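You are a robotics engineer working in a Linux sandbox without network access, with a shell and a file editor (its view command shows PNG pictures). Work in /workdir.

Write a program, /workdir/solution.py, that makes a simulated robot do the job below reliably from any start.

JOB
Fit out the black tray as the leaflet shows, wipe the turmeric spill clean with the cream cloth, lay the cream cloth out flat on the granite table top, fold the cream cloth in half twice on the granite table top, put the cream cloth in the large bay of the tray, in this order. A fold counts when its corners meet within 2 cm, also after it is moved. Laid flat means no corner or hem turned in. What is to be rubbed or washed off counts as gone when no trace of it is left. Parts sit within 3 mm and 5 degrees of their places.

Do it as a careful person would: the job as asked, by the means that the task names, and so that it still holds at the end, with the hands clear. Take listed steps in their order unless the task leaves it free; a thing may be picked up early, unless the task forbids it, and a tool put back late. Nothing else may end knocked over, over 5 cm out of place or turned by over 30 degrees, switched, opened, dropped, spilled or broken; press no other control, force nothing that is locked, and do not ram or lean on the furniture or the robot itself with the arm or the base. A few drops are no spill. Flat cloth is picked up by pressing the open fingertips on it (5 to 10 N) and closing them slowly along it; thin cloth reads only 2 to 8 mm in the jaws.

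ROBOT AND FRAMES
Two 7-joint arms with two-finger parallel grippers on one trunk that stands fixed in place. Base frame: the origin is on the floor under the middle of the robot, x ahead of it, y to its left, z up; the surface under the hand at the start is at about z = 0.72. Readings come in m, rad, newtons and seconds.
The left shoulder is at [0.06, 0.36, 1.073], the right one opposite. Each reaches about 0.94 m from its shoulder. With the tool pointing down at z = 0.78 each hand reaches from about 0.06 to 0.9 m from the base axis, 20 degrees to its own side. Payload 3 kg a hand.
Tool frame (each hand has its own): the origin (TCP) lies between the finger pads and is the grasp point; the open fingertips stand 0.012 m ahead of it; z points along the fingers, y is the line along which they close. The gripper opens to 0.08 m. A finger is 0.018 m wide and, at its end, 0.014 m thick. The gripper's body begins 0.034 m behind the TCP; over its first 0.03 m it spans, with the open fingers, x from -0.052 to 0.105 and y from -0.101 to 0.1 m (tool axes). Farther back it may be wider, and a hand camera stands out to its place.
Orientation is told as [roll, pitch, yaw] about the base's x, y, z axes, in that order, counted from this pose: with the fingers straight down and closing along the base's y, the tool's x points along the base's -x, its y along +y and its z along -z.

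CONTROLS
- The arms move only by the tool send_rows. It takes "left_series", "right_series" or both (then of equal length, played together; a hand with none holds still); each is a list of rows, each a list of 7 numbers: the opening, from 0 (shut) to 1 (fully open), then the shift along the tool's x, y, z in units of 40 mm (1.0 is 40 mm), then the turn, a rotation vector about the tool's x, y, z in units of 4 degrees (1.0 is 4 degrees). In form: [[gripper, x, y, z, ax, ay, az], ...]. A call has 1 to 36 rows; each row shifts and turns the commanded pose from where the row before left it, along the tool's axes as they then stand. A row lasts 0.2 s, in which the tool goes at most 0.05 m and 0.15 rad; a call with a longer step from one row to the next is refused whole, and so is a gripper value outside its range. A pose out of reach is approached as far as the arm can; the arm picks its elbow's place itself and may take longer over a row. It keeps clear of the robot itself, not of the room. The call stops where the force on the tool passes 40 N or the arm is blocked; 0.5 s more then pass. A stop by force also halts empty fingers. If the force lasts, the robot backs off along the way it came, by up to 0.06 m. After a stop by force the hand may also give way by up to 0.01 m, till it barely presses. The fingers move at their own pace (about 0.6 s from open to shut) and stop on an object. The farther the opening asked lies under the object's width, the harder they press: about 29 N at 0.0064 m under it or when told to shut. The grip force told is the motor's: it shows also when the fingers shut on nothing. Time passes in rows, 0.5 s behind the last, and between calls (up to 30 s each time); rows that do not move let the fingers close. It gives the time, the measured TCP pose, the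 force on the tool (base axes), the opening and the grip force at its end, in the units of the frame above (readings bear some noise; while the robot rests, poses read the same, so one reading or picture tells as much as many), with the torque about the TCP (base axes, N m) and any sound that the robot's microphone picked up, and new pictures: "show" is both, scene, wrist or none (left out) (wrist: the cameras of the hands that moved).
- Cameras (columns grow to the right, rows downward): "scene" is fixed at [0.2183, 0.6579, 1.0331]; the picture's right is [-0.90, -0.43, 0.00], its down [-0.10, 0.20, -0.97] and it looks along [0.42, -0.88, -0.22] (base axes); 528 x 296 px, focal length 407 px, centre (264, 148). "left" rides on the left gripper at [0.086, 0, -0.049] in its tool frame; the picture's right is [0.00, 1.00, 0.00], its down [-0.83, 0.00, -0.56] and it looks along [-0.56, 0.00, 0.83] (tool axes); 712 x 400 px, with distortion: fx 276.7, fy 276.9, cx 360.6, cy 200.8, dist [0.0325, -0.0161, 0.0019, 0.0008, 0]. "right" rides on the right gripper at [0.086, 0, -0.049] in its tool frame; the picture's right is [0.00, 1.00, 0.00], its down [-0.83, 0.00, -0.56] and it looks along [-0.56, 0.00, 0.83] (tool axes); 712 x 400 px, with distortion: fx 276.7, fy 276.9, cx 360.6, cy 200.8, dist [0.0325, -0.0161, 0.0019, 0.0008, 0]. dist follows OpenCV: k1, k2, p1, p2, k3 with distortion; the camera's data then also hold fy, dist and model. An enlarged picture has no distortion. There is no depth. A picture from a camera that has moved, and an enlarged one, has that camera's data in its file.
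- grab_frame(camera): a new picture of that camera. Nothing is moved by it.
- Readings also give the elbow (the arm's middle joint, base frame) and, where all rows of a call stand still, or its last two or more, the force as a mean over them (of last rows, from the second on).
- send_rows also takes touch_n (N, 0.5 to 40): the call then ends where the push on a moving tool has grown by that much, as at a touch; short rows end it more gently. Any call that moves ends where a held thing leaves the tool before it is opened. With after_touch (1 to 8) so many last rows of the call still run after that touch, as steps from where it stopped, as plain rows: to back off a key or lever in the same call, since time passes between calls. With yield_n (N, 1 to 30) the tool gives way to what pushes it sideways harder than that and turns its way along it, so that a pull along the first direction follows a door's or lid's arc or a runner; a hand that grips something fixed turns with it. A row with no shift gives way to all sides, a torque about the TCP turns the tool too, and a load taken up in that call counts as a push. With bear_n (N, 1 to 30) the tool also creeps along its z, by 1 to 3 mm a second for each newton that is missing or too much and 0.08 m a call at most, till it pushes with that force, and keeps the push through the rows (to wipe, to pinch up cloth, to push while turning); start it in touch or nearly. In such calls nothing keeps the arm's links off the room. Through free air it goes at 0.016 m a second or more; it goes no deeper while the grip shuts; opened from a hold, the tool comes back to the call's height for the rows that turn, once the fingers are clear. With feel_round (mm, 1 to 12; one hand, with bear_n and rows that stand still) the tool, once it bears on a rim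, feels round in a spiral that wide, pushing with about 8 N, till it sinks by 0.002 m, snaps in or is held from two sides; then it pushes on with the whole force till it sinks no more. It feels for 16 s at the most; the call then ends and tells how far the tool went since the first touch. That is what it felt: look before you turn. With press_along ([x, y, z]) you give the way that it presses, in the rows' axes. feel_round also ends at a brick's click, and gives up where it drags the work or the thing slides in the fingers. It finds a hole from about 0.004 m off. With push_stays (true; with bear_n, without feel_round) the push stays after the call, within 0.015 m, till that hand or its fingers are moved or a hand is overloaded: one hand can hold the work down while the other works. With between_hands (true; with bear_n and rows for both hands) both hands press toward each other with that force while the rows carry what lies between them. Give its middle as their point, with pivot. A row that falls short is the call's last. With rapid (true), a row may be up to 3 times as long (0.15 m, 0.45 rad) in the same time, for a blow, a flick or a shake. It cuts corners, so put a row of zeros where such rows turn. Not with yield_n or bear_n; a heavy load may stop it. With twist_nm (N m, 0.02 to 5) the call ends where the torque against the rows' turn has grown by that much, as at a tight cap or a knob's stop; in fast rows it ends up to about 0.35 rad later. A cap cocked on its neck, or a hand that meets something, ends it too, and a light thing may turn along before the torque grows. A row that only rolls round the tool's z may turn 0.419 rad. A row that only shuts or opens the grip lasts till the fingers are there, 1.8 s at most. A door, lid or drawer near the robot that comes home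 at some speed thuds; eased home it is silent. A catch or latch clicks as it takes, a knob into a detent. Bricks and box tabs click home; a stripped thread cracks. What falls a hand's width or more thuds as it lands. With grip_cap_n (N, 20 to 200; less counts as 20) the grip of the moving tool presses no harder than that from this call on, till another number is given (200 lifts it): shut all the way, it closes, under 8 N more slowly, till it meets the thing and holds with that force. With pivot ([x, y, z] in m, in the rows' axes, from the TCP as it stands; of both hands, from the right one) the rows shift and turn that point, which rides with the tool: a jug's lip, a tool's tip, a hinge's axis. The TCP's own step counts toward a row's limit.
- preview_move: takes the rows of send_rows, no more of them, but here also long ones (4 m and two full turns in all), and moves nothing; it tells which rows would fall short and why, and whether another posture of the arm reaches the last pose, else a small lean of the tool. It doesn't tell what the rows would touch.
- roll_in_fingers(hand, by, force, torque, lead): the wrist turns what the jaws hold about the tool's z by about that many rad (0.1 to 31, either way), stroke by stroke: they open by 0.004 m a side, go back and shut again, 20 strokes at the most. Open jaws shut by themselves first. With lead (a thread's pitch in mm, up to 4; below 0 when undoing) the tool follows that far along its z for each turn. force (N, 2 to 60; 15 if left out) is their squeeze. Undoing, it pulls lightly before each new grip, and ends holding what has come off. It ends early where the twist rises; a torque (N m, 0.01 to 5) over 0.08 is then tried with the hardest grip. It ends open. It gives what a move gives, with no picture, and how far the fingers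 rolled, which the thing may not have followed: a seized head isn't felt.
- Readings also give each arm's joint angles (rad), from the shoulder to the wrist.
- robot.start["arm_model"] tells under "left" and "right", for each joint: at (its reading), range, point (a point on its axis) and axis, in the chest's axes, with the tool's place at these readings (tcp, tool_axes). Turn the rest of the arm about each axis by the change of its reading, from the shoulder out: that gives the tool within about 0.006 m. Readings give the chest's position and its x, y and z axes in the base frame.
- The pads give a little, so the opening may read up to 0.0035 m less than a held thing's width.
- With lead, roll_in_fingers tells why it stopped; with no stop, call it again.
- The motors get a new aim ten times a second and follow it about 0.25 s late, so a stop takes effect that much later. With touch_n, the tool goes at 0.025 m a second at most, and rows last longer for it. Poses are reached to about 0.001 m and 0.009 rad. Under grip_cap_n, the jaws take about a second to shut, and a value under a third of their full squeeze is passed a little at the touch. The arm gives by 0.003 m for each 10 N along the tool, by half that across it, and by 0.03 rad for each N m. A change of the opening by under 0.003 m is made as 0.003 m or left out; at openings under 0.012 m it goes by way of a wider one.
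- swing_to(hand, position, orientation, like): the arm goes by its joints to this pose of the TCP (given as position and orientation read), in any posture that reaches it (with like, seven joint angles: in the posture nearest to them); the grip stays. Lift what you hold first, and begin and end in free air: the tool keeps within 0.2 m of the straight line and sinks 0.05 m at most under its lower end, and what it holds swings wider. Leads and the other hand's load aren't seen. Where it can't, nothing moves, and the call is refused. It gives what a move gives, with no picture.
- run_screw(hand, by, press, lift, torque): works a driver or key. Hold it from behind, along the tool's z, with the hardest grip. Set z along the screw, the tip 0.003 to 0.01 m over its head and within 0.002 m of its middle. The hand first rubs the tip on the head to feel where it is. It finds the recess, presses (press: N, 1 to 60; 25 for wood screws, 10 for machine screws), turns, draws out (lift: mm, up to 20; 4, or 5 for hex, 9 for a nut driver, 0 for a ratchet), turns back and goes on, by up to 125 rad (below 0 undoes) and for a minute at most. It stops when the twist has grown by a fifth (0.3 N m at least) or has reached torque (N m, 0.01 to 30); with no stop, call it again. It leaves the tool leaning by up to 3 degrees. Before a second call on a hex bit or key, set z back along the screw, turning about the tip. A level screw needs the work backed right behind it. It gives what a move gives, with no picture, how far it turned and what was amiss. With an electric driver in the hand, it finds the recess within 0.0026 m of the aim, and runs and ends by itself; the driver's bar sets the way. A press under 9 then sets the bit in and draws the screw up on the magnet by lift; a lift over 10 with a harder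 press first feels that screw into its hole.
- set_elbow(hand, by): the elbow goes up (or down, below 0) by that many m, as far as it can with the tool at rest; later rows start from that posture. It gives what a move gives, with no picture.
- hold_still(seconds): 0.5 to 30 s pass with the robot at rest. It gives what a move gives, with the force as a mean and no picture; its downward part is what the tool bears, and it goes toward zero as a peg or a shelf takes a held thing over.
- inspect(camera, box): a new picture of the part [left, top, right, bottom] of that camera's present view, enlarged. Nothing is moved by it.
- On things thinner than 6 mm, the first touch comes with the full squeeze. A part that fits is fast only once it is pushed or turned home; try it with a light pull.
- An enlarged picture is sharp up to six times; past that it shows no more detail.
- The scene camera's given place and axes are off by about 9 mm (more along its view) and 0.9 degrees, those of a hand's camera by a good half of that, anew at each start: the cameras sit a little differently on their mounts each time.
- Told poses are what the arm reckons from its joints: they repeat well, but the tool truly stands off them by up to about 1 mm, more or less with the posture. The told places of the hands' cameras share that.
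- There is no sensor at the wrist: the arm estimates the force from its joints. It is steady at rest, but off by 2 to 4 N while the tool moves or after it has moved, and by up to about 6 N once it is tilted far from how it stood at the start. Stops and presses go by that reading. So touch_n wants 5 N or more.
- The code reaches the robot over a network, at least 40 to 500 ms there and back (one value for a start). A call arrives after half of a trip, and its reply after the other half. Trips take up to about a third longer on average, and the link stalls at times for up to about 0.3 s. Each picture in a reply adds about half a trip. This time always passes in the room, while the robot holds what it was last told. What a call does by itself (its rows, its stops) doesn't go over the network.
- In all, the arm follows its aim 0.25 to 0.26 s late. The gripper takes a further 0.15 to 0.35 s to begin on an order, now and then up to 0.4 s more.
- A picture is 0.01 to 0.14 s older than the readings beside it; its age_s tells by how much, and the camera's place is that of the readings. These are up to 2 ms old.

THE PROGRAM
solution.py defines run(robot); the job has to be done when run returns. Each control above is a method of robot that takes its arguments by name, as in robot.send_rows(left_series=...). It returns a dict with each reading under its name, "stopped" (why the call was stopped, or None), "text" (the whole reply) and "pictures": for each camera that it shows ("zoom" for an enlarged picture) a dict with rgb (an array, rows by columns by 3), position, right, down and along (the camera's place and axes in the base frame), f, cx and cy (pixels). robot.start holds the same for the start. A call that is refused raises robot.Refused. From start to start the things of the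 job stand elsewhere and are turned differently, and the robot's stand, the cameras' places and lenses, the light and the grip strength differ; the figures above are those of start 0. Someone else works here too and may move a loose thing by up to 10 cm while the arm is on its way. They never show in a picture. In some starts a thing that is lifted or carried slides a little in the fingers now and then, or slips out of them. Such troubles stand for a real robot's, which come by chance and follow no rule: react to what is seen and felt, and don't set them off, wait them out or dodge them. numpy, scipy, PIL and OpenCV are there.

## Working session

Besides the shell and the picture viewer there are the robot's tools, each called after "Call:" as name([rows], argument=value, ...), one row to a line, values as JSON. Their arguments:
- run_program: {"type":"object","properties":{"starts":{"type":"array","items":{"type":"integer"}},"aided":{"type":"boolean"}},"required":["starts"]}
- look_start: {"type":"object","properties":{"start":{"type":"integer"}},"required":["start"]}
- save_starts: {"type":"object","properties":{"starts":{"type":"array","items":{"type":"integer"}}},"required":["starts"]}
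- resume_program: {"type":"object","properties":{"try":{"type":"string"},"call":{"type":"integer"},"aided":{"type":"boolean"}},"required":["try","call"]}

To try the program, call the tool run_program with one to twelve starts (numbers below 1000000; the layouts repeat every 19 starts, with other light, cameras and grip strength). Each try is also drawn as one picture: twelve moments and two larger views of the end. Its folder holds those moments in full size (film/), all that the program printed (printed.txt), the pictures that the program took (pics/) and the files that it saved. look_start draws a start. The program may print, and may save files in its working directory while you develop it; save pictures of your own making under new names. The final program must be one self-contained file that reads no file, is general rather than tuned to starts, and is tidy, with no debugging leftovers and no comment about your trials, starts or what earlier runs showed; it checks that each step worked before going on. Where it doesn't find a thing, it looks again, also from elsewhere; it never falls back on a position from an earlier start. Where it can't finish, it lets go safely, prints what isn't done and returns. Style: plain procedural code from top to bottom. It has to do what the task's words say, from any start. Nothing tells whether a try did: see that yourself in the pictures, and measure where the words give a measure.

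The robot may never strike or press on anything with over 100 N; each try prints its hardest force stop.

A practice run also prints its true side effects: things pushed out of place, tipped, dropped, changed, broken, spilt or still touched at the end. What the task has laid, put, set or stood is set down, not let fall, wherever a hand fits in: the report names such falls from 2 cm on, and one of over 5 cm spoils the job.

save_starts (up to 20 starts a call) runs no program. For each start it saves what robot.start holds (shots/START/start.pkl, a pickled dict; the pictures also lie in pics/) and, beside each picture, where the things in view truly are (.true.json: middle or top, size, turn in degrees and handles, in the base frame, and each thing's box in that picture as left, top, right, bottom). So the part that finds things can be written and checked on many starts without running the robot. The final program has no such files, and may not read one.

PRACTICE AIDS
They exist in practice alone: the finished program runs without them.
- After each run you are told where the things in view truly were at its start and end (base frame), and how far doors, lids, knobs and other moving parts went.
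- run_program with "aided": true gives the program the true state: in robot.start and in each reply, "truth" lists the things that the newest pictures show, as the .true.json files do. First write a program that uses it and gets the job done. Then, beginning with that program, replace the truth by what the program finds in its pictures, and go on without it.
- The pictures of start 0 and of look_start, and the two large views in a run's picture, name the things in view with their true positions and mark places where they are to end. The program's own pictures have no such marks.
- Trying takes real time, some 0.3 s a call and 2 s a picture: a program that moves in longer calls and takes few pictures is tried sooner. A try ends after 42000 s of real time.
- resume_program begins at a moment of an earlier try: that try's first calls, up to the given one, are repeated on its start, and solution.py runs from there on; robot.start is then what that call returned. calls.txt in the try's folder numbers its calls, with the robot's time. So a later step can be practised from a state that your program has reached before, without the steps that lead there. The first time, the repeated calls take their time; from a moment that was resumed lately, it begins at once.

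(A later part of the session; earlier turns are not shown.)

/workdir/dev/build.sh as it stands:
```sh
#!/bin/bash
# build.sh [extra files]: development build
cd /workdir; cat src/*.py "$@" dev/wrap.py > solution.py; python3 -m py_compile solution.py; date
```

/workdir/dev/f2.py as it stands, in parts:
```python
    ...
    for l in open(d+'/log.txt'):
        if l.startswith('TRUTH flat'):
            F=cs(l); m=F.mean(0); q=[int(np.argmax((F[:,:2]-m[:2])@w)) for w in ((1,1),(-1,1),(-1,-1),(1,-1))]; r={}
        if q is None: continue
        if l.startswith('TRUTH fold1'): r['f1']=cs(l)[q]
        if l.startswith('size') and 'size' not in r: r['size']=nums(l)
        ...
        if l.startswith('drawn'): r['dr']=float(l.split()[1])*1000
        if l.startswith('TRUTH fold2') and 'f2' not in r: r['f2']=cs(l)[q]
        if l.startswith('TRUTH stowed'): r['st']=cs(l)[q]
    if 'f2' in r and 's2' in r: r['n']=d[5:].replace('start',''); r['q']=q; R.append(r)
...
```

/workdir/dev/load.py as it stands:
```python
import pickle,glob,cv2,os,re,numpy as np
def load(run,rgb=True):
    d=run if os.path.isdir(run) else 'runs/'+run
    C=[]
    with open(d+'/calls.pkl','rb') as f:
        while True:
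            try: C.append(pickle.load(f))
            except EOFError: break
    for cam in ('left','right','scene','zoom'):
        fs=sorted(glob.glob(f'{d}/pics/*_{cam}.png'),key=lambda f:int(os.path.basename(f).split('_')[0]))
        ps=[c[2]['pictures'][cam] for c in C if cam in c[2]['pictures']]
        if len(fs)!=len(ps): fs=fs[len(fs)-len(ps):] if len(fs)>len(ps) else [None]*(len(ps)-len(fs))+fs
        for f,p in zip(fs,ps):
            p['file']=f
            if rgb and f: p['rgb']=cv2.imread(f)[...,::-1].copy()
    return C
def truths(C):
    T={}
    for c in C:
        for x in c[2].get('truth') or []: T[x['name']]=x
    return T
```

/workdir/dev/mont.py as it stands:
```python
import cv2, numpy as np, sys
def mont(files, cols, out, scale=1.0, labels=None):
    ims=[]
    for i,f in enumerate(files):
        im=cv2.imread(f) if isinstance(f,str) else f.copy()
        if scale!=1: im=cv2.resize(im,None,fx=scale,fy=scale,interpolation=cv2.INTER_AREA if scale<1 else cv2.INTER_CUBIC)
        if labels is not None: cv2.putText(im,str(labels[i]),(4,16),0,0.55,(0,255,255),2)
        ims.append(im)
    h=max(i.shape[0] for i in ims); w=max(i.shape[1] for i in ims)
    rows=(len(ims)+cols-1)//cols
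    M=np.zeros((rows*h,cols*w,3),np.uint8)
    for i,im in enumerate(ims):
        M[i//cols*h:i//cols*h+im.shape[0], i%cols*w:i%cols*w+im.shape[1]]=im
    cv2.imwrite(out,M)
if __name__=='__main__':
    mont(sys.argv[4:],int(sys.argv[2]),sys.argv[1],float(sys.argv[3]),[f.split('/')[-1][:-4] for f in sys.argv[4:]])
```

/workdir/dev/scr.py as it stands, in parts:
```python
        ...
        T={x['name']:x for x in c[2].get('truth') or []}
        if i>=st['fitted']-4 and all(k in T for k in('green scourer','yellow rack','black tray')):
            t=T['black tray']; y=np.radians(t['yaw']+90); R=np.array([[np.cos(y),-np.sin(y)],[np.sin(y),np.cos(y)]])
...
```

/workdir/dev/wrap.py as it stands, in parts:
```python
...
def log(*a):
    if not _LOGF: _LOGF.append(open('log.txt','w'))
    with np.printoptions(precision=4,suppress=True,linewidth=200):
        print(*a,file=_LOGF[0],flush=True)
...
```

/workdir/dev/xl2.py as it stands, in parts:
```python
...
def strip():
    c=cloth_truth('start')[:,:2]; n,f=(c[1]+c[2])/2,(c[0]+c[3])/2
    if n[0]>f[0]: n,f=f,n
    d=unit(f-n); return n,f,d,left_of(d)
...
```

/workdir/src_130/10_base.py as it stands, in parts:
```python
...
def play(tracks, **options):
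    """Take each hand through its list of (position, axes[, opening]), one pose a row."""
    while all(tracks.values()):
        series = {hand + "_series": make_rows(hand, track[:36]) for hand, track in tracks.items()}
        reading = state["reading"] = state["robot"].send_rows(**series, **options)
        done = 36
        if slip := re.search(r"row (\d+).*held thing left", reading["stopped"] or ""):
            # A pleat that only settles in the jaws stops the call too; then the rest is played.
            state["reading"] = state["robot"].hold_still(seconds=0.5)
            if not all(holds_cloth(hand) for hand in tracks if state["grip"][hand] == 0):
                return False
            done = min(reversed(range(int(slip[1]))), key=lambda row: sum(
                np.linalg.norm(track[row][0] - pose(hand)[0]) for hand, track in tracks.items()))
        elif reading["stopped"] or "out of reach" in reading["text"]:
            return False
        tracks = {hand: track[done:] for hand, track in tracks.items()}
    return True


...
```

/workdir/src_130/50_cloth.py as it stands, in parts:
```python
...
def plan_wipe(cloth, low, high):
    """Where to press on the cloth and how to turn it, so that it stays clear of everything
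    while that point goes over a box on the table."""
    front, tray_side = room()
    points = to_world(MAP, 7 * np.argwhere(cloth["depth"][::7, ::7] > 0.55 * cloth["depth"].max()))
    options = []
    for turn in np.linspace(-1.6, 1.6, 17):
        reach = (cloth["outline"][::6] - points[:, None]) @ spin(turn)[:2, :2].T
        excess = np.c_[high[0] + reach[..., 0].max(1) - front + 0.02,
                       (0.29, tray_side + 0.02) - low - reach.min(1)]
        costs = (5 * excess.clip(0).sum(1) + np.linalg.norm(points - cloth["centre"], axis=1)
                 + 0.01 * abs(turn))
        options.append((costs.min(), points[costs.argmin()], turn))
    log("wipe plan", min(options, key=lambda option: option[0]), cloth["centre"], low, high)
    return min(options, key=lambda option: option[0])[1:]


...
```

```bash
cd /workdir; cut -c1-190 runs/134_start509/log.txt | grep -v 'part \|grab_frame\|^rim' | sed -n '5,60p'
```

```text
  fallen rack None 2.0
  #5 43.5 send_  R [0.7853, -0.034, 0.8505] [0.004, 0.201, 2.799] F[-0.2, -0.5, 0.2] w0.08 
draw clear rack [ 0.8062 -0.1074  0.748 ] [-0.04  0.    0.  ] right [ 0.1882  0.0637 -0.9801]
  #7 45.2 send_  R [0.7847, -0.0337, 0.8804] [0.002, 0.202, 2.798] F[-2.8, -0.6, -1.4] w0.0 
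  #8 51.2 send_  R [0.8037, -0.1079, 0.7837] [0.066, -0.185, -0.004] F[-0.7, -0.2, 0.0] w0.0 
  #9 52.8 send_ {'touch_n': 6} R [0.8046, -0.1082, 0.7626] [0.066, -0.185, -0.005] F[-1.3, -1.7, 0.2] w0.0 
  #10 54.6 send_ {'bear_n': 5} R [0.805, -0.1079, 0.7623] [0.065, -0.185, -0.004] F[-2.5, -2.2, 3.7] w0.0 
  #11 56.4 send_ {'bear_n': 5} R [0.7663, -0.1068, 0.7621] [0.064, -0.19, -0.002] F[1.1, -0.4, 6.9] w0.0 
  #12 57.5 send_  R [0.765, -0.1077, 0.7871] [0.064, -0.19, -0.002] F[-0.7, -1.3, -0.6] w0.0 
  #13 58.5 send_  R [0.7645, -0.1076, 0.8501] [0.063, -0.19, -0.002] F[-0.3, -1.0, -1.2] w0.0796 
  #14 62.3 send_  R [0.7645, -0.1077, 0.8506] [0.0, 0.197, 1.598] F[-0.8, -0.8, 0.7] w0.0796 
grasp rack right True [ 0.7747 -0.11    0.752 ] [0.07 0.  ] [-0. -0. -1.] 1.15
  #16 64.5 send_  R [0.775, -0.1104, 0.8118] [0.004, 0.002, 1.146] F[0.0, -1.3, -0.1] w0.0796 
  #18 66.2 send_  R [0.7745, -0.1095, 0.7802] [-0.002, -0.003, 1.148] F[-1.4, -0.1, -0.5] w0.0696 
  #19 67.9 send_ {'touch_n': 10} R [0.7746, -0.1104, 0.752] [-0.002, -0.002, 1.14] F[-0.7, 0.2, 0.4] w0.0696 
  #20 69.9 send_ {'grip_cap_n': 25} R [0.7744, -0.1099, 0.7521] [-0.002, -0.002, 1.14] F[-0.6, 0.3, 0.5] w0.0512 
  #21 71.0 hold_ {'seconds': 0.5} 
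  #22 72.2 send_  R [0.7748, -0.11, 0.7962] [-0.002, -0.002, 1.14] F[-1.9, -1.1, -1.2] w0.0512 
  #23 76.4 send_  R [0.7564, -0.3433, 0.7953] [0.002, 0.005, 1.566] F[-0.4, -1.6, 0.5] w0.0512 
hold rack [-0.0001  0.      0.0321] [-0.0001 -0.0018  0.033 ] [-0.01    0.0061 -0.015 ] 0.00036270076622012395 0.20833333333333334
in place [20. 26.]
  #25 77.9 send_  R [0.7557, -0.3432, 0.774] [0.009, -0.012, 1.592] F[-0.3, -2.4, 0.5] w0.0512 
  #26 79.1 send_  R [0.7551, -0.3433, 0.7725] [0.012, -0.005, 1.585] F[-0.4, -1.3, 0.0] w0.0512 
  #27 80.9 send_ {'touch_n': 7} R [0.7562, -0.3433, 0.7682] [0.009, -0.004, 1.584] F[-0.3, -0.7, 0.1] w0.0512 stopped in row 6 (right hand): the force on the tool changed by as much as was a
standing 0.011137581208460201
  #28 94.9 send_ {'bear_n': 15, 'feel_round': 4} R [0.758, -0.3469, 0.7554] [0.004, -0.005, 1.565] F[0.0, -1.3, 0.4] w0.0512 stopped in row 4 (right hand): it sank and bears again, or is hel
  #29 96.0 send_  R [0.7581, -0.3468, 0.761] [0.004, -0.005, 1.564] F[-0.9, -1.1, -1.2] w0.0512 
  #30 97.4 send_  R [0.7581, -0.3468, 0.761] [0.004, -0.005, 1.564] F[-0.9, -1.1, -0.9] w0.0602 
  #31 98.6 send_  R [0.7581, -0.347, 0.7905] [0.004, -0.005, 1.564] F[-0.9, -0.8, -0.6] w0.0602 
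  #32 99.9 send_  R [0.7582, -0.3473, 0.8226] [0.004, -0.005, 1.564] F[0.0, -0.5, 0.3] w0.08 
  #33 100.9 send_  R [0.7571, -0.343, 0.822] [0.0, 0.004, 1.564] F[-0.1, -1.0, -0.4] w0.08 
  #35 101.8 send_  R [0.7569, -0.343, 0.8391] [0.002, 0.004, 1.564] F[-0.6, -1.6, -0.8] w0.08 
  #36 105.0 send_  R [0.7771, -0.3747, 0.8406] [0.002, -0.005, -0.003] F[-0.6, -1.0, -0.9] w0.08 
tray [[ 0.6401 -0.3961]
 [ 0.6397 -0.3809]
 [ 0.6399 -0.3921]] 3.6356479871952603
seated rack [-0.      0.0004 -0.    ] -0.4503296056036671
wall 45.528921604156494
```

```bash
cd /workdir; sed -i 's/CAP=760/CAP=1300/' dev/wrap.py; dev/build.sh; cat > dev/sm.py <<'E'
# sm.py RUN : one line per try
import sys,re,glob,itertools,numpy as np
sys.path.insert(0,'dev')
from load import *
def cs(l): return np.array(eval(l[l.index('[['):l.index(']]')+2]))*1000
def gap(c): return round(max(np.linalg.norm(a-b) for a,b in itertools.combinations(c,2)))
for d in sorted(glob.glob('runs/'+sys.argv[1]+'*')):
    L=list(open(d+'/log.txt')); o=[d.split('start')[1]]; n=0; q=None; f2=False
    cnt=lambda s:sum(l.startswith(s) for l in L)
    o.append('grasp%d st%d%s wipe%d'%(cnt('grasp'),cnt('standing'),' DRAW' if cnt('draw clear') else '',cnt('wipe plan')))
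    for l in L:
        if l.startswith('sheet'): n+=1
        if l.startswith('TRUTH flat'):
            F=cs(l); m=F.mean(0); q=[int(np.argmax((F[:,:2]-m[:2])@w)) for w in ((1,1),(-1,1),(-1,-1),(1,-1))]; o.append('flat(%d) q%d %s'%(n,q[0],l.split()[-2])); n=0; f2=False
        if l.startswith('TRUTH fold1'):
            a=cs(l)[q]; o.append('L%d,%d R%d,%d =%d'%(*(a[0]-a[1])[:2].round(),*(a[3]-a[2])[:2].round(),max(gap(a[:2]),gap(a[2:]))))
        if l.startswith('TRUTH fold2') and not f2: o.append('f2=%d'%gap(cs(l))); f2=True
        if l.startswith('TRUTH stowed'): o.append('END=%d'%gap(cs(l)))
        if l.startswith(('Runtime','System','Value','Key','Type','Index','Name')): o.append(l.strip()[:60])
    T=truths(load(d,rgb=False))
    o.append('scr %d,%d'%tuple(np.round(1000*(np.array(T['green scourer']['centre'][:2])-T['yellow rack']['centre'][:2]))))
    sl=sum('held thing left' in l for l in L); fs=sum('passed its limit' in l for l in L)
    if sl: o.append('slip%d'%sl)
    if fs: o.append('force%d'%fs)
    print(' | '.join(o))
E
python3 dev/sm.py 132
```

```text
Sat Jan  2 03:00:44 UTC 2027
505 | grasp4 st3 wipe1 | flat(6) q2 0.98 | L3,0 R2,-1 =9 | f2=6 | END=12 | scr 1,1 | slip1
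509 | grasp7 st3 wipe1 | flat(5) q2 1.0 | L2,-2 R5,-1 =11 | f2=7 | END=8 | scr 1,0 | slip2
510 | grasp5 st3 wipe1 | flat(5) q2 0.99 | L1,-2 R8,1 =12 | f2=6 | END=15 | scr 2,0
```

Call:
run_program(starts=[516,517,518,519,520,521,522,523,524,525,526,527], aided=true)

```text
start 516: the program ran to its end; ended at 506 s after 269 calls; force stops 0; side effects: none; picture: runs/135_start516/film.png
truly, at the start (base frame, m): yellow rack middle [0.659, -0.189, 0.734], turned -89.0 degrees; white soap tub middle [0.586, -0.081, 0.742], turned 144.0 degrees; green scourer middle [0.732, -0.041, 0.73], turned -5.0 degrees; cream cloth middle [0.632, 0.264, 0.725], its own corners [[0.646, 0.295, 0.725], [0.431, 0.216, 0.724], [0.567, 0.303, 0.722], [0.836, 0.307, 0.721]], 57% lying open; turmeric spill middle [0.64, -0.05, 0.72], turned -90.0 degrees; granite table top top [0.7, -0.05, 0.72], turned -90.0 degrees; large bay of the tray top [0.653, -0.385, 0.724], turned -90.0 degrees; black tray middle [0.695, -0.385, 0.733], turned -90.0 degrees
truly, at the end (base frame, m): yellow rack middle [0.808, -0.35, 0.738], turned -90.0 degrees; white soap tub middle [0.809, -0.451, 0.746], turned 156.0 degrees; green scourer middle [0.807, -0.35, 0.762], turned 91.0 degrees; cream cloth middle [0.65, -0.388, 0.73], its own corners [[0.574, -0.457, 0.735], [0.574, -0.46, 0.729], [0.569, -0.461, 0.727], [0.575, -0.461, 0.725]], 27% lying open; granite table top top [0.7, -0.05, 0.72], turned -90.0 degrees; large bay of the tray top [0.65, -0.388, 0.724], turned -90.0 degrees; black tray middle [0.693, -0.388, 0.733], turned -90.0 degrees
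The job is done.

start 517: the program ran to its end; ended at 560 s after 272 calls; force stops 0; side effects: none; picture: runs/135_start517/film.png
truly, at the start (base frame, m): yellow rack middle [0.673, -0.198, 0.734], turned -48.0 degrees; white soap tub middle [0.771, -0.067, 0.742], turned 74.0 degrees; green scourer middle [0.572, -0.03, 0.73], turned 109.0 degrees; cream cloth middle [0.604, 0.242, 0.725], its own corners [[0.595, 0.276, 0.725], [0.472, 0.083, 0.724], [0.528, 0.234, 0.722], [0.74, 0.4, 0.721]], 56% lying open; turmeric spill middle [0.59, -0.1, 0.72], turned -90.0 degrees; granite table top top [0.65, -0.1, 0.72], turned -90.0 degrees; large bay of the tray top [0.602, -0.435, 0.724], turned -90.0 degrees; black tray middle [0.645, -0.435, 0.733], turned -90.0 degrees
truly, at the end (base frame, m): yellow rack middle [0.761, -0.401, 0.738], turned -90.0 degrees; white soap tub middle [0.762, -0.501, 0.746], turned 104.0 degrees; green scourer middle [0.761, -0.4, 0.762], turned 91.0 degrees; cream cloth middle [0.606, -0.44, 0.731], its own corners [[0.531, -0.508, 0.735], [0.535, -0.509, 0.728], [0.532, -0.511, 0.725], [0.584, -0.496, 0.725]], 25% lying open; granite table top top [0.65, -0.1, 0.72], turned -90.0 degrees; large bay of the tray top [0.602, -0.438, 0.724], turned -90.0 degrees; black tray middle [0.645, -0.438, 0.733], turned -90.0 degrees
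The job is done.

start 518: the program ran to its end; ended at 634 s after 343 calls; force stops 0; side effects: none; picture: runs/135_start518/film.png
truly, at the start (base frame, m): yellow rack middle [0.586, -0.119, 0.734], turned 1.0 degrees; white soap tub middle [0.559, 0.0, 0.742], turned -94.0 degrees; green scourer middle [0.778, -0.011, 0.73], turned -40.0 degrees; cream cloth middle [0.642, 0.249, 0.725], its own corners [[0.645, 0.281, 0.724], [0.47, 0.136, 0.724], [0.566, 0.263, 0.722], [0.818, 0.361, 0.721]], 57% lying open; turmeric spill middle [0.59, -0.05, 0.72], turned -90.0 degrees; granite table top top [0.65, -0.05, 0.72], turned -90.0 degrees; large bay of the tray top [0.603, -0.385, 0.724], turned -90.0 degrees; black tray middle [0.645, -0.385, 0.733], turned -90.0 degrees; leaflet middle [0.96, -0.007, 0.853], turned -93.0 degrees
truly, at the end (base frame, m): yellow rack middle [0.759, -0.352, 0.738], turned 89.0 degrees; white soap tub middle [0.759, -0.452, 0.746], turned -80.0 degrees; green scourer middle [0.76, -0.352, 0.762], turned 89.0 degrees; cream cloth middle [0.604, -0.386, 0.73], its own corners [[0.524, -0.458, 0.732], [0.519, -0.449, 0.728], [0.523, -0.455, 0.727], [0.528, -0.456, 0.725]], 27% lying open; granite table top top [0.65, -0.05, 0.72], turned -90.0 degrees; large bay of the tray top [0.6, -0.387, 0.724], turned -91.0 degrees; black tray middle [0.643, -0.387, 0.733], turned -91.0 degrees
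The job is done.

start 519: the program ran to its end; ended at 503 s after 285 calls; force stops 0; side effects: none; picture: runs/135_start519/film.png
truly, at the start (base frame, m): yellow rack middle [0.657, -0.221, 0.734], turned 53.0 degrees; white soap tub middle [0.827, -0.237, 0.742], turned -45.0 degrees; green scourer middle [0.822, -0.022, 0.73], turned 19.0 degrees; cream cloth middle [0.68, 0.24, 0.725], its own corners [[0.683, 0.274, 0.725], [0.503, 0.134, 0.724], [0.606, 0.258, 0.722], [0.862, 0.343, 0.721]], 57% lying open; turmeric spill middle [0.64, -0.1, 0.72], turned -90.0 degrees; granite table top top [0.7, -0.1, 0.72], turned -90.0 degrees; large bay of the tray top [0.652, -0.435, 0.724], turned -90.0 degrees; black tray middle [0.695, -0.435, 0.733], turned -90.0 degrees
truly, at the end (base frame, m): yellow rack middle [0.809, -0.4, 0.738], turned 89.0 degrees; white soap tub middle [0.808, -0.5, 0.746], turned -15.0 degrees; green scourer middle [0.809, -0.399, 0.762], turned -90.0 degrees; cream cloth middle [0.652, -0.439, 0.729], its own corners [[0.572, -0.505, 0.729], [0.572, -0.507, 0.727], [0.568, -0.502, 0.727], [0.573, -0.505, 0.725]], 26% lying open; granite table top top [0.7, -0.1, 0.72], turned -90.0 degrees; large bay of the tray top [0.65, -0.435, 0.724], turned -90.0 degrees; black tray middle [0.693, -0.436, 0.733], turned -90.0 degrees
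The job is done.

start 520: the program ran to its end; ended at 457 s after 261 calls; force stops 0; side effects: none; picture: runs/135_start520/film.png
truly, at the start (base frame, m): yellow rack middle [0.624, -0.198, 0.734], turned 25.0 degrees; white soap tub middle [0.537, -0.059, 0.742], turned -44.0 degrees; green scourer middle [0.724, -0.085, 0.73], turned -25.0 degrees; cream cloth middle [0.584, 0.253, 0.725], its own corners [[0.577, 0.286, 0.725], [0.443, 0.102, 0.724], [0.507, 0.249, 0.722], [0.728, 0.404, 0.721]], 57% lying open; turmeric spill middle [0.59, -0.05, 0.72], turned -90.0 degrees; granite table top top [0.65, -0.05, 0.72], turned -90.0 degrees; large bay of the tray top [0.602, -0.385, 0.724], turned -90.0 degrees; black tray middle [0.645, -0.385, 0.733], turned -90.0 degrees; leaflet middle [0.948, -0.038, 0.853], turned -86.0 degrees
truly, at the end (base frame, m): yellow rack middle [0.764, -0.35, 0.738], turned 90.0 degrees; white soap tub middle [0.764, -0.451, 0.746], turned -28.0 degrees; green scourer middle [0.764, -0.35, 0.762], turned -90.0 degrees; cream cloth middle [0.606, -0.393, 0.73], its own corners [[0.526, -0.459, 0.728], [0.528, -0.46, 0.727], [0.531, -0.465, 0.726], [0.54, -0.466, 0.725]], 26% lying open; granite table top top [0.65, -0.05, 0.72], turned -90.0 degrees; large bay of the tray top [0.606, -0.387, 0.724], turned -90.0 degrees; black tray middle [0.648, -0.387, 0.733], turned -90.0 degrees
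The job is done.

start 521: the program ran to its end; ended at 1303 s after 627 calls; force stops 0; side effects: wd cloth is still touched; picture: runs/135_start521/film.png
truly, at the start (base frame, m): yellow rack middle [0.683, -0.105, 0.734], turned -8.0 degrees; white soap tub middle [0.539, -0.117, 0.742], turned -111.0 degrees; green scourer middle [0.669, 0.026, 0.73], turned -128.0 degrees; cream cloth middle [0.625, 0.265, 0.725], its own corners [[0.62, 0.299, 0.725], [0.47, 0.128, 0.724], [0.548, 0.269, 0.722], [0.784, 0.399, 0.721]], 57% lying open; turmeric spill middle [0.59, -0.05, 0.72], turned -90.0 degrees; granite table top top [0.65, -0.05, 0.72], turned -90.0 degrees; large bay of the tray top [0.602, -0.385, 0.724], turned -90.0 degrees; black tray middle [0.645, -0.385, 0.733], turned -90.0 degrees
truly, at the end (base frame, m): yellow rack middle [0.76, -0.348, 0.738], turned 90.0 degrees; white soap tub middle [0.761, -0.449, 0.746], turned -96.0 degrees; green scourer middle [0.761, -0.349, 0.762], turned -90.0 degrees; cream cloth middle [0.762, 0.024, 0.963], its own corners [[0.772, 0.122, 0.762], [0.763, -0.07, 0.832], [0.743, -0.1, 1.033], [0.747, 0.172, 1.05]], 15% lying open; granite table top top [0.65, -0.05, 0.72], turned -90.0 degrees; large bay of the tray top [0.602, -0.385, 0.724], turned -90.0 degrees; leaflet middle [0.932, -0.126, 0.853], turned -92.0 degrees
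EXC SystemError: time cap

start 522: the program ran to its end; ended at 501 s after 278 calls; force stops 0; side effects: none; picture: runs/135_start522/film.png
truly, at the start (base frame, m): yellow rack middle [0.764, -0.051, 0.734], turned -150.0 degrees; white soap tub middle [0.719, 0.069, 0.742], turned -18.0 degrees; green scourer middle [0.646, -0.054, 0.73], turned 107.0 degrees; cream cloth middle [0.594, 0.333, 0.725], its own corners [[0.589, 0.366, 0.725], [0.445, 0.19, 0.724], [0.517, 0.333, 0.722], [0.747, 0.475, 0.721]], 57% lying open; turmeric spill middle [0.59, 0.0, 0.72], turned -90.0 degrees; granite table top top [0.65, 0.0, 0.72], turned -90.0 degrees; large bay of the tray top [0.603, -0.335, 0.724], turned -90.0 degrees; black tray middle [0.645, -0.335, 0.733], turned -90.0 degrees
truly, at the end (base frame, m): yellow rack middle [0.762, -0.3, 0.738], turned -91.0 degrees; white soap tub middle [0.761, -0.4, 0.746], turned 60.0 degrees; green scourer middle [0.762, -0.3, 0.762], turned 89.0 degrees; cream cloth middle [0.607, -0.335, 0.729], its own corners [[0.524, -0.407, 0.73], [0.528, -0.407, 0.729], [0.525, -0.398, 0.729], [0.531, -0.402, 0.725]], 27% lying open; granite table top top [0.65, 0.0, 0.72], turned -90.0 degrees; large bay of the tray top [0.603, -0.335, 0.724], turned -90.0 degrees; black tray middle [0.645, -0.336, 0.733], turned -90.0 degrees
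The job is done.

start 523: the program ran to its end; ended at 1301 s after 623 calls; force stops 0; side effects: none; picture: runs/135_start523/film.png
truly, at the start (base frame, m): yellow rack middle [0.644, -0.092, 0.734], turned 133.0 degrees; white soap tub middle [0.616, 0.062, 0.742], turned -44.0 degrees; green scourer middle [0.769, 0.146, 0.73], turned 97.0 degrees; cream cloth middle [0.653, 0.419, 0.725], its own corners [[0.667, 0.45, 0.725], [0.451, 0.378, 0.724], [0.588, 0.46, 0.722], [0.858, 0.458, 0.721]], 57% lying open; turmeric spill middle [0.64, 0.05, 0.72], turned -90.0 degrees; granite table top top [0.7, 0.05, 0.72], turned -90.0 degrees; large bay of the tray top [0.652, -0.285, 0.724], turned -90.0 degrees; black tray middle [0.695, -0.285, 0.733], turned -90.0 degrees
truly, at the end (base frame, m): yellow rack middle [0.713, 0.036, 0.738], turned 90.0 degrees; white soap tub middle [0.713, -0.065, 0.746], turned -29.0 degrees; green scourer middle [0.713, 0.036, 0.762], turned -90.0 degrees; cream cloth middle [0.448, 0.692, 0.724], its own corners [[0.36, 0.756, 0.713], [0.363, 0.752, 0.723], [0.364, 0.745, 0.704], [0.364, 0.754, 0.711]], 26% lying open; granite table top top [0.7, 0.05, 0.72], turned -90.0 degrees; large bay of the tray top [0.554, 0.0, 0.724], turned -90.0 degrees
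EXC SystemError: time cap

start 524: the program ran to its end; ended at 499 s after 282 calls; force stops 0; side effects: none; picture: runs/135_start524/film.png
truly, at the start (base frame, m): yellow rack middle [0.655, -0.15, 0.734], turned -13.0 degrees; white soap tub middle [0.747, 0.047, 0.742], turned -155.0 degrees; green scourer middle [0.648, 0.036, 0.73], turned 119.0 degrees; cream cloth middle [0.581, 0.282, 0.725], its own corners [[0.576, 0.316, 0.725], [0.432, 0.141, 0.724], [0.504, 0.284, 0.722], [0.736, 0.422, 0.721]], 56% lying open; turmeric spill middle [0.59, 0.0, 0.72], turned -90.0 degrees; granite table top top [0.65, 0.0, 0.72], turned -90.0 degrees; large bay of the tray top [0.602, -0.335, 0.724], turned -90.0 degrees; black tray middle [0.645, -0.335, 0.733], turned -90.0 degrees
truly, at the end (base frame, m): yellow rack middle [0.764, -0.298, 0.738], turned 90.0 degrees; white soap tub middle [0.763, -0.399, 0.746], turned -111.0 degrees; green scourer middle [0.763, -0.297, 0.762], turned 90.0 degrees; cream cloth middle [0.606, -0.337, 0.729], its own corners [[0.529, -0.406, 0.73], [0.527, -0.407, 0.728], [0.523, -0.406, 0.727], [0.529, -0.407, 0.725]], 26% lying open; granite table top top [0.65, 0.0, 0.72], turned -90.0 degrees; large bay of the tray top [0.605, -0.335, 0.724], turned -90.0 degrees; black tray middle [0.647, -0.335, 0.733], turned -90.0 degrees
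The job is done.

start 525: the program ran to its end; ended at 596 s after 279 calls; force stops 0; side effects: none; picture: runs/135_start525/film.png
truly, at the start (base frame, m): yellow rack middle [0.523, 0.012, 0.734], turned 83.0 degrees; white soap tub middle [0.745, 0.041, 0.742], turned -77.0 degrees; green scourer middle [0.618, -0.127, 0.73], turned 161.0 degrees; cream cloth middle [0.638, 0.311, 0.725], its own corners [[0.637, 0.345, 0.725], [0.47, 0.191, 0.724], [0.562, 0.322, 0.722], [0.81, 0.428, 0.721]], 57% lying open; turmeric spill middle [0.59, -0.05, 0.72], turned -90.0 degrees; granite table top top [0.65, -0.05, 0.72], turned -90.0 degrees; large bay of the tray top [0.602, -0.385, 0.724], turned -90.0 degrees; black tray middle [0.645, -0.385, 0.733], turned -90.0 degrees; leaflet middle [0.892, -0.001, 0.853], turned -91.0 degrees
truly, at the end (base frame, m): yellow rack middle [0.76, -0.349, 0.738], turned 90.0 degrees; white soap tub middle [0.759, -0.45, 0.746], turned -46.0 degrees; green scourer middle [0.759, -0.35, 0.762], turned -91.0 degrees; cream cloth middle [0.603, -0.389, 0.729], its own corners [[0.522, -0.455, 0.728], [0.52, -0.452, 0.728], [0.522, -0.457, 0.727], [0.528, -0.46, 0.725]], 27% lying open; granite table top top [0.65, -0.05, 0.72], turned -90.0 degrees; large bay of the tray top [0.601, -0.384, 0.724], turned -91.0 degrees; black tray middle [0.643, -0.385, 0.733], turned -91.0 degrees
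The job is done.

start 526: the program ran to its end; ended at 574 s after 314 calls; force stops 0; side effects: none; picture: runs/135_start526/film.png
truly, at the start (base frame, m): yellow rack middle [0.587, 0.029, 0.734], turned -69.0 degrees; white soap tub middle [0.837, 0.151, 0.742], turned -99.0 degrees; green scourer middle [0.741, -0.135, 0.73], turned -85.0 degrees; cream cloth middle [0.656, 0.339, 0.725], its own corners [[0.664, 0.372, 0.725], [0.464, 0.264, 0.724], [0.585, 0.369, 0.722], [0.852, 0.411, 0.721]], 57% lying open; turmeric spill middle [0.64, 0.0, 0.72], turned -90.0 degrees; granite table top top [0.7, 0.0, 0.72], turned -90.0 degrees; large bay of the tray top [0.652, -0.335, 0.724], turned -90.0 degrees; black tray middle [0.695, -0.335, 0.733], turned -90.0 degrees
truly, at the end (base frame, m): yellow rack middle [0.813, -0.3, 0.738], turned -90.0 degrees; white soap tub middle [0.812, -0.4, 0.746], turned -27.0 degrees; green scourer middle [0.812, -0.299, 0.762], turned -90.0 degrees; cream cloth middle [0.66, -0.336, 0.73], its own corners [[0.586, -0.406, 0.729], [0.583, -0.405, 0.728], [0.571, -0.398, 0.728], [0.576, -0.403, 0.726]], 27% lying open; granite table top top [0.7, 0.0, 0.72], turned -90.0 degrees; large bay of the tray top [0.655, -0.336, 0.724], turned -90.0 degrees; black tray middle [0.697, -0.336, 0.733], turned -90.0 degrees
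The job is done.

start 527: the program ran to its end; ended at 537 s after 296 calls; force stops 0; side effects: none; picture: runs/135_start527/film.png
truly, at the start (base frame, m): yellow rack middle [0.742, -0.099, 0.734], turned -135.0 degrees; white soap tub middle [0.631, 0.007, 0.742], turned 142.0 degrees; green scourer middle [0.697, 0.139, 0.73], turned 46.0 degrees; cream cloth middle [0.621, 0.365, 0.725], its own corners [[0.616, 0.398, 0.725], [0.469, 0.225, 0.724], [0.544, 0.367, 0.722], [0.777, 0.502, 0.721]], 56% lying open; turmeric spill middle [0.59, 0.05, 0.72], turned -90.0 degrees; granite table top top [0.65, 0.05, 0.72], turned -90.0 degrees; large bay of the tray top [0.602, -0.285, 0.724], turned -90.0 degrees; black tray middle [0.645, -0.285, 0.733], turned -90.0 degrees
truly, at the end (base frame, m): yellow rack middle [0.759, -0.252, 0.738], turned -91.0 degrees; white soap tub middle [0.758, -0.353, 0.746], turned 140.0 degrees; green scourer middle [0.76, -0.252, 0.762], turned -91.0 degrees; cream cloth middle [0.602, -0.288, 0.729], its own corners [[0.527, -0.361, 0.735], [0.528, -0.362, 0.729], [0.52, -0.358, 0.728], [0.528, -0.359, 0.725]], 27% lying open; granite table top top [0.65, 0.05, 0.72], turned -90.0 degrees; large bay of the tray top [0.601, -0.286, 0.724], turned -91.0 degrees; black tray middle [0.643, -0.287, 0.733], turned -91.0 degrees
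The job is done.
```

```bash
cd /workdir; python3 dev/sm.py 135; python3 dev/k.py 135 | grep -o '^5[0-9]*\|held.*' | paste - - | cut -c1-170
```

```text
516 | grasp3 st3 wipe2 | flat(5) q2 0.99 | L3,-1 R2,-3 =11 | f2=10 | END=11 | scr -1,0
517 | grasp3 st3 wipe2 | flat(5) q2 1.0 | L2,-1 R3,1 =11 | f2=7 | END=55 | scr 0,1
518 | grasp7 st3 wipe1 | flat(5) q2 0.98 | L1,-1 R12,-3 =12 | f2=12 | END=12 | scr 1,0 | slip3
519 | grasp4 st3 wipe2 | flat(5) q2 1.0 | L4,-2 R1,-2 =12 | f2=12 | END=6 | scr 0,1
520 | grasp3 st3 wipe1 | flat(5) q2 0.98 | L1,1 R3,0 =12 | f2=5 | END=16 | scr 0,0
521 | grasp3 st3 wipe1 | flat(5) q2 1.0 | L0,-4 R2,-2 =11 | flat(12) q3 1.0 | L8,-5 R-3,-3 =15 | f2=25 | SystemError: time cap | scr 1,-1 | slip1
522 | grasp4 st3 wipe1 | flat(5) q2 0.99 | L3,-2 R4,2 =11 | f2=11 | END=10 | scr 0,0
523 | grasp5 st3 wipe1 | flat(5) q2 1.0 | L2,-1 R1,-4 =9 | f2=78 | flat(15) q0 1.0 | L-12,-7 R2,7 =17 | f2=23 | flat(12) q0 0.99 | L-6,1 R2,2 =12 | f2=14 | SystemError: time cap | SystemError: time cap | scr 0,0 | slip2
524 | grasp5 st3 wipe1 | flat(5) q2 0.99 | L3,-3 R4,-3 =13 | f2=12 | END=7 | scr -1,1
525 | grasp4 st3 wipe1 | flat(5) q2 1.0 | L4,-2 R4,-3 =12 | f2=7 | END=12 | scr -1,-1
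526 | grasp6 st3 wipe1 | flat(5) q2 1.0 | L6,-3 R4,-5 =12 | f2=23 | END=17 | scr -1,1 | slip1
527 | grasp6 st3 wipe1 | flat(5) q2 1.0 | L1,-1 R1,-2 =10 | f2=14 | END=10 | scr 1,0
516	held w4.5 5,1,11 6,3,-2 6,1,2 =13 | in w4.3 8,-9,-14 7,5,5 8,1,3 =24 | stowed 6,0,-2 5,4,8 5,1,2 =11
517	held w4.6 6,1,12 4,3,-6 5,2,2 =18 | in w4.3 60,2,-43 2,11,9 6,1,3 =78 | stowed 52,15,0 -1,3,10 3,2,3 =55
518	held w4.6 5,2,8 -1,8,-5 -4,-3,-2 =16 | in w4.2 6,-4,-3 1,5,15 -3,5,-1 =21 | stowed 5,-1,-2 1,-3,5 -4,6,1 =12
519	held w4.6 5,4,11 7,8,0 5,8,1 =13 | in w4.3 6,-6,-4 9,7,16 7,-4,4 =24 | stowed 5,-3,-2 4,-3,2 4,-5,0 =6
520	held w4.6 5,0,8 -3,1,-11 -2,-2,-2 =21 | in w4.3 39,1,-43 1,13,9 -1,4,-2 =66 | stowed 9,-1,-1 -5,6,2 -3,5,1 =16
521	522
held w4.6 6,2,6 2,11,-11 3,6,6 =20 | in w4.3 4,-2,-2 -1,1,15 6,-7,5 =18 | stowed 6,-4,-4 -1,-9,1 3,-9,0 =10	523
524	held w4.5 5,2,14 7,6,0 4,4,2 =15 | in w4.2 4,-3,-4 6,11,16 5,-1,4 =24 | stowed 6,-1,-2 6,0,3 4,-1,1 =7
525	held w4.2 7,5,3 2,2,-3 0,0,-2 =10 | in w4.2 5,-6,-1 3,8,14 1,3,-1 =21 | stowed 6,-3,-2 0,2,1 -2,5,1 =12
526	held w4.4 4,1,7 17,13,0 12,9,5 =21 | in w4.0 7,-9,-5 14,9,25 15,-4,9 =36 | stowed 5,-5,-2 15,-8,1 12,-7,0 =17
527	held w4.3 7,2,10 8,7,0 8,6,5 =12 | in w4.1 9,-4,-4 6,13,18 12,-2,8 =28 | stowed 8,-1,-3 7,-3,7 8,-4,1 =10
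```

```bash
cd /workdir; for s in 521 523 526; do echo == $s; awk '/STAGE fold1/{p=1} /^sheet/{if(p)exit} /STAGE fold2/{exit} p' runs/135_start$s/log.txt | grep -v '^unmoved\|STAGE' | awk '!/^  #/ || /held thing|limit|reach/' | cut -c1-250; done
```

```text
== 521
TRUTH fold1 [[0.456, -0.079, 0.721], [0.458, -0.081, 0.729], [0.413, 0.264, 0.732], [0.413, 0.268, 0.722]] 0.52 0.737
size [ -7. -12.  -3.   8.]
spread 1 [31 31] 21.9 0.26 0.26
== 523
TRUTH fold1 [[0.448, -0.053, 0.721], [0.449, -0.057, 0.728], [0.455, 0.293, 0.731], [0.453, 0.294, 0.722]] 0.51 0.738
size [ 0. -6. -3.  5.]
spread 1 [4 4] 2.8 0.36 0.37
spread 2 [4 9] 4.9 0.37 0.37
strip [ 0.0822 -0.4558] 0.01476427262716129 0.35397077616050565
strip [ 0.0042 -0.0028] 0.003843947592962582 0.35397077616050565
WIDTH 0.0026
drawn 0.006999999999999999
TRUTH arc [[0.37, 0.406, 0.721], [0.37, 0.402, 0.725], [0.386, 0.396, 0.743], [0.383, 0.404, 0.757]] 0.26 0.771
TRUTH fold2 [[0.369, 0.406, 0.721], [0.369, 0.403, 0.725], [0.393, 0.332, 0.721], [0.387, 0.338, 0.722]] 0.32 0.736
size [-1. 27. -2. 34.]
== 526
TRUTH fold1 [[0.462, -0.081, 0.721], [0.466, -0.086, 0.731], [0.468, 0.268, 0.732], [0.462, 0.271, 0.722]] 0.52 0.735
size [-5. -7. -7.  5.]
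spread 1 [10 10] 7.1 0.4 0.41
spread 2 [ 3 13] 6.7 0.38 0.39
strip [ 0.0216 -0.4346] 0.006279545682054799 0.3533105468937272
strip [0.0006 0.0004] -0.005849540312104828 0.3533105468937272
WIDTH 0.0032
drawn 0.008
TRUTH arc [[0.442, 0.362, 0.721], [0.445, 0.358, 0.729], [0.473, 0.348, 0.74], [0.469, 0.353, 0.76]] 0.26 0.79
TRUTH fold2 [[0.442, 0.362, 0.721], [0.444, 0.358, 0.723], [0.457, 0.345, 0.721], [0.455, 0.347, 0.722]] 0.28 0.74
size [ 0. -1. -2.  5.]
spread 2 [ 4 31] 15.6 0.37 0.38
```

```bash
cd /workdir; cat dev/pv.py; cat dev/pk.py | head -30; awk '/^drawn/{p=1} /TRUTH fold2/{exit} p' runs/135_start523/log.txt | cut -c1-200
```

```text
# pv.py hand RUN... : all wrist pictures of a hand in resumed runs, cropped, one row a run
import sys,glob; sys.path.insert(0,'dev')
from load import *
from mont import mont
h=sys.argv[1]; first=int(sys.argv[2]); rows=[]
for g in sys.argv[3:]:
    r=glob.glob('runs/'+g.replace('_','_start'))[0]; C=load(r,rgb=False)
    ims=[cv2.imread(c[2]['pictures'][h]['file']) for c in C if c[0]=='grab_frame' and h in c[2]['pictures']][first:]
    rows.append([cv2.resize(im[90:370,220:500],(210,210),interpolation=cv2.INTER_AREA) for im in ims])
n=max(map(len,rows))
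mont([i for r in rows for i in r+[np.zeros_like(r[0])]*(n-len(r))],n,'view/a.png')
# pk.py RUN starts tags W [crop]: the peek pictures before the given TRUTH tags
import sys,glob,cv2,os,re; sys.path.insert(0,'dev')
from mont import mont
a=sys.argv; ims=[];L=[]
tags=a[3].split(',')
for s in a[2].split(','):
    d=glob.glob(f'runs/{a[1]}_*{s}')[0]
    fs=sorted(glob.glob(d+'/pics/*_left.png')+glob.glob(d+'/pics/*_right.png'),key=lambda f:int(os.path.basename(f).split('_')[0]))
    lines=open(d+'/log.txt').read().split('\n')
    grabs=[i for i,l in enumerate(lines) if 'grab_frame' in l]
    fs=fs[-len(grabs):]
    for t in tags:
        off=0
        if '+' in t or '-' in t: t,off=re.match(r'(\w+)([+-]\d+)',t).groups(); off=int(off)
        i=[i for i,l in enumerate(lines) if l.startswith(('TRUTH '+t+' ','STAGE '+t+' '))][-1]
        k=max(j for j,g in enumerate(grabs) if g<i)+off
        im=cv2.imread(fs[k])[::-1,::-1]
        x0,y0,x1,y1=map(int,a[5:9]) if len(a)>5 else (0,0,712,400); im=im[y0:y1,x0:x1]
        W=int(a[4]); ims.append(cv2.resize(im,(W,W*im.shape[0]//im.shape[1]),interpolation=cv2.INTER_AREA)); L.append(s+' '+t+(str(off) if off else ''))
mont(ims,len(tags) if len(tags)>2 else 4,'view/a.png',1,L)
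drawn 0.006999999999999999
  #210 429.1 send_  R [0.3818, -0.4403, 0.9901] [0.005, 0.005, 0.003] F[-0.6, 0.7, -0.7] w0.0799 
  #211 434.9 send_  L [0.4373, 0.4237, 0.7583] [0.606, -0.002, 0.005] F[0.8, 0.2, -0.5] w0.0026 
  #212 grab_frame left ([[0.37, 0.406, 0.721], [0.37, 0.402, 0.725], [0.386, 0.396, 0.743], [0.383, 0.404, 0.757]], 0.26) SPILL
TRUTH arc [[0.37, 0.406, 0.721], [0.37, 0.402, 0.725], [0.386, 0.396, 0.743], [0.383, 0.404, 0.757]] 0.26 0.771
  #213 437.2 send_  L [0.4374, 0.4237, 0.7584] [0.602, -0.003, 0.005] F[0.4, 0.4, -1.1] w0.0248 
  #214 438.6 send_  L [0.4369, 0.4011, 0.7909] [0.602, -0.004, 0.007] F[0.3, 1.3, -1.5] w0.0248 
  #215 440.9 send_  L [0.4428, 0.4837, 1.0397] [0.0, 0.3, -0.003] F[-2.4, -0.8, -1.0] w0.0799 R [0.3804, -0.4404, 0.9903] [-0.005, 0.0, -0.005] F[1.2, 1.3, -0.6] w0.0799 
  #216 grab_frame left ([[0.369, 0.406, 0.721], [0.369, 0.403, 0.725], [0.393, 0.332, 0.721], [0.387, 0.338, 0.722]], 0.32) SPILL
  #217 grab_frame left ([[0.369, 0.406, 0.721], [0.369, 0.403, 0.725], [0.393, 0.332, 0.721], [0.387, 0.338, 0.722]], 0.32) SPILL
```

```bash
cd /workdir; for d in runs/135* runs/130* runs/132* runs/129*; do echo -n "${d:5:3}_${d: -3}:$(awk '/STAGE wiped/{p=1} p&&/SPILL/{n++} END{print n+0}' $d/log.txt) "; done; echo; grep '^stain\|^wipe' runs/135_start523/log.txt; python3 - <<'E'
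import sys; sys.path.insert(0,'dev')
from load import *
C=load('runs/135_start523',rgb=False); last=None
for i,c in enumerate(C):
    for x in c[2].get('truth') or []:
        if 'spill' in x['name'] and x!=last: print(i,x); last=x
E
```

```text
135_516:54 135_517:54 135_518:54 135_519:54 135_520:54 135_521:145 135_522:54 135_523:147 135_524:54 135_525:55 135_526:54 135_527:56 130_470:56 130_471:53 130_475:53 130_477:53 130_482:54 130_491:53 130_492:54 130_493:53 130_494:53 130_495:55 130_497:53 130_498:0 132_505:56 132_509:53 132_510:53 129_470:67 129_471:65 129_475:52 129_477:65 129_482:56 129_491:69 129_492:61 129_493:63 129_494:52 129_495:56 129_497:56 129_498:0 
stain 4674 90897 [-0.0435 -0.0302 -0.0132  0.7569  0.9086  0.9682]
wipe plan (np.float64(0.02012071597608827), array([0.652 , 0.4055]), np.float64(0.6000000000000001)) [0.6424 0.4133] [ 0.5875 -0.0205] [0.7105 0.1535]
stain 0 17122 [-0.0363 -0.0281 -0.0116  0.0079  0.0132  0.0171]
0 {'name': 'turmeric spill', 'centre': [0.64, 0.05, 0.72], 'size': [0.18, 0.15, 0.001], 'yaw': -90.0, 'tilt': 0, 'foot_top_z': [0.72, 0.721]}
```

```bash
cd /workdir; cat > dev/pa.py <<'E'
# pa.py 'RUN_START ...' 'tag[+k] ...' W x0 y0 x1 y1 : pictures at the first occurrence of log tags
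import sys,glob; sys.path.insert(0,'dev')
from load import *
from mont import mont
a=sys.argv; ims=[];L=[]; tags=a[2].split(); W=int(a[3]); x0,y0,x1,y1=map(int,a[4:8]) if len(a)>7 else (0,0,712,400)
for g in a[1].split():
    r=glob.glob('runs/'+g.replace('_','_start'))[0]; C=load(r,rgb=False); lines=open(r+'/log.txt').read().split('\n')
    grabs=[(i,int(l.split()[0][1:]),l.split()[2]) for i,l in enumerate(lines) if 'grab_frame' in l]
    for t in tags:
        m=re.match(r'([^+-]+)([+-]\d+)?$',t); key=m[1].replace('_',' '); off=int(m[2] or 0)
        i=[i for i,l in enumerate(lines) if l.startswith((key,'TRUTH '+key+' '))][0]
        _,n,h=grabs[max(j for j,q in enumerate(grabs) if q[0]<i)+off]
        im=cv2.imread(C[n][2]['pictures'][h]['file'])[::-1,::-1][y0:y1,x0:x1]
        ims.append(cv2.resize(im,(W,W*im.shape[0]//im.shape[1]),interpolation=cv2.INTER_AREA)); L.append(g[-3:]+' '+t)
mont(ims,int(a[8]) if len(a)>8 else len(tags),'view/a.png',1,L)
E
python3 dev/pa.py '135_523 135_526 130_475 135_525 135_520 129_482' 'arc' 420 150 0 560 300 3
```

```text
(no output)
```

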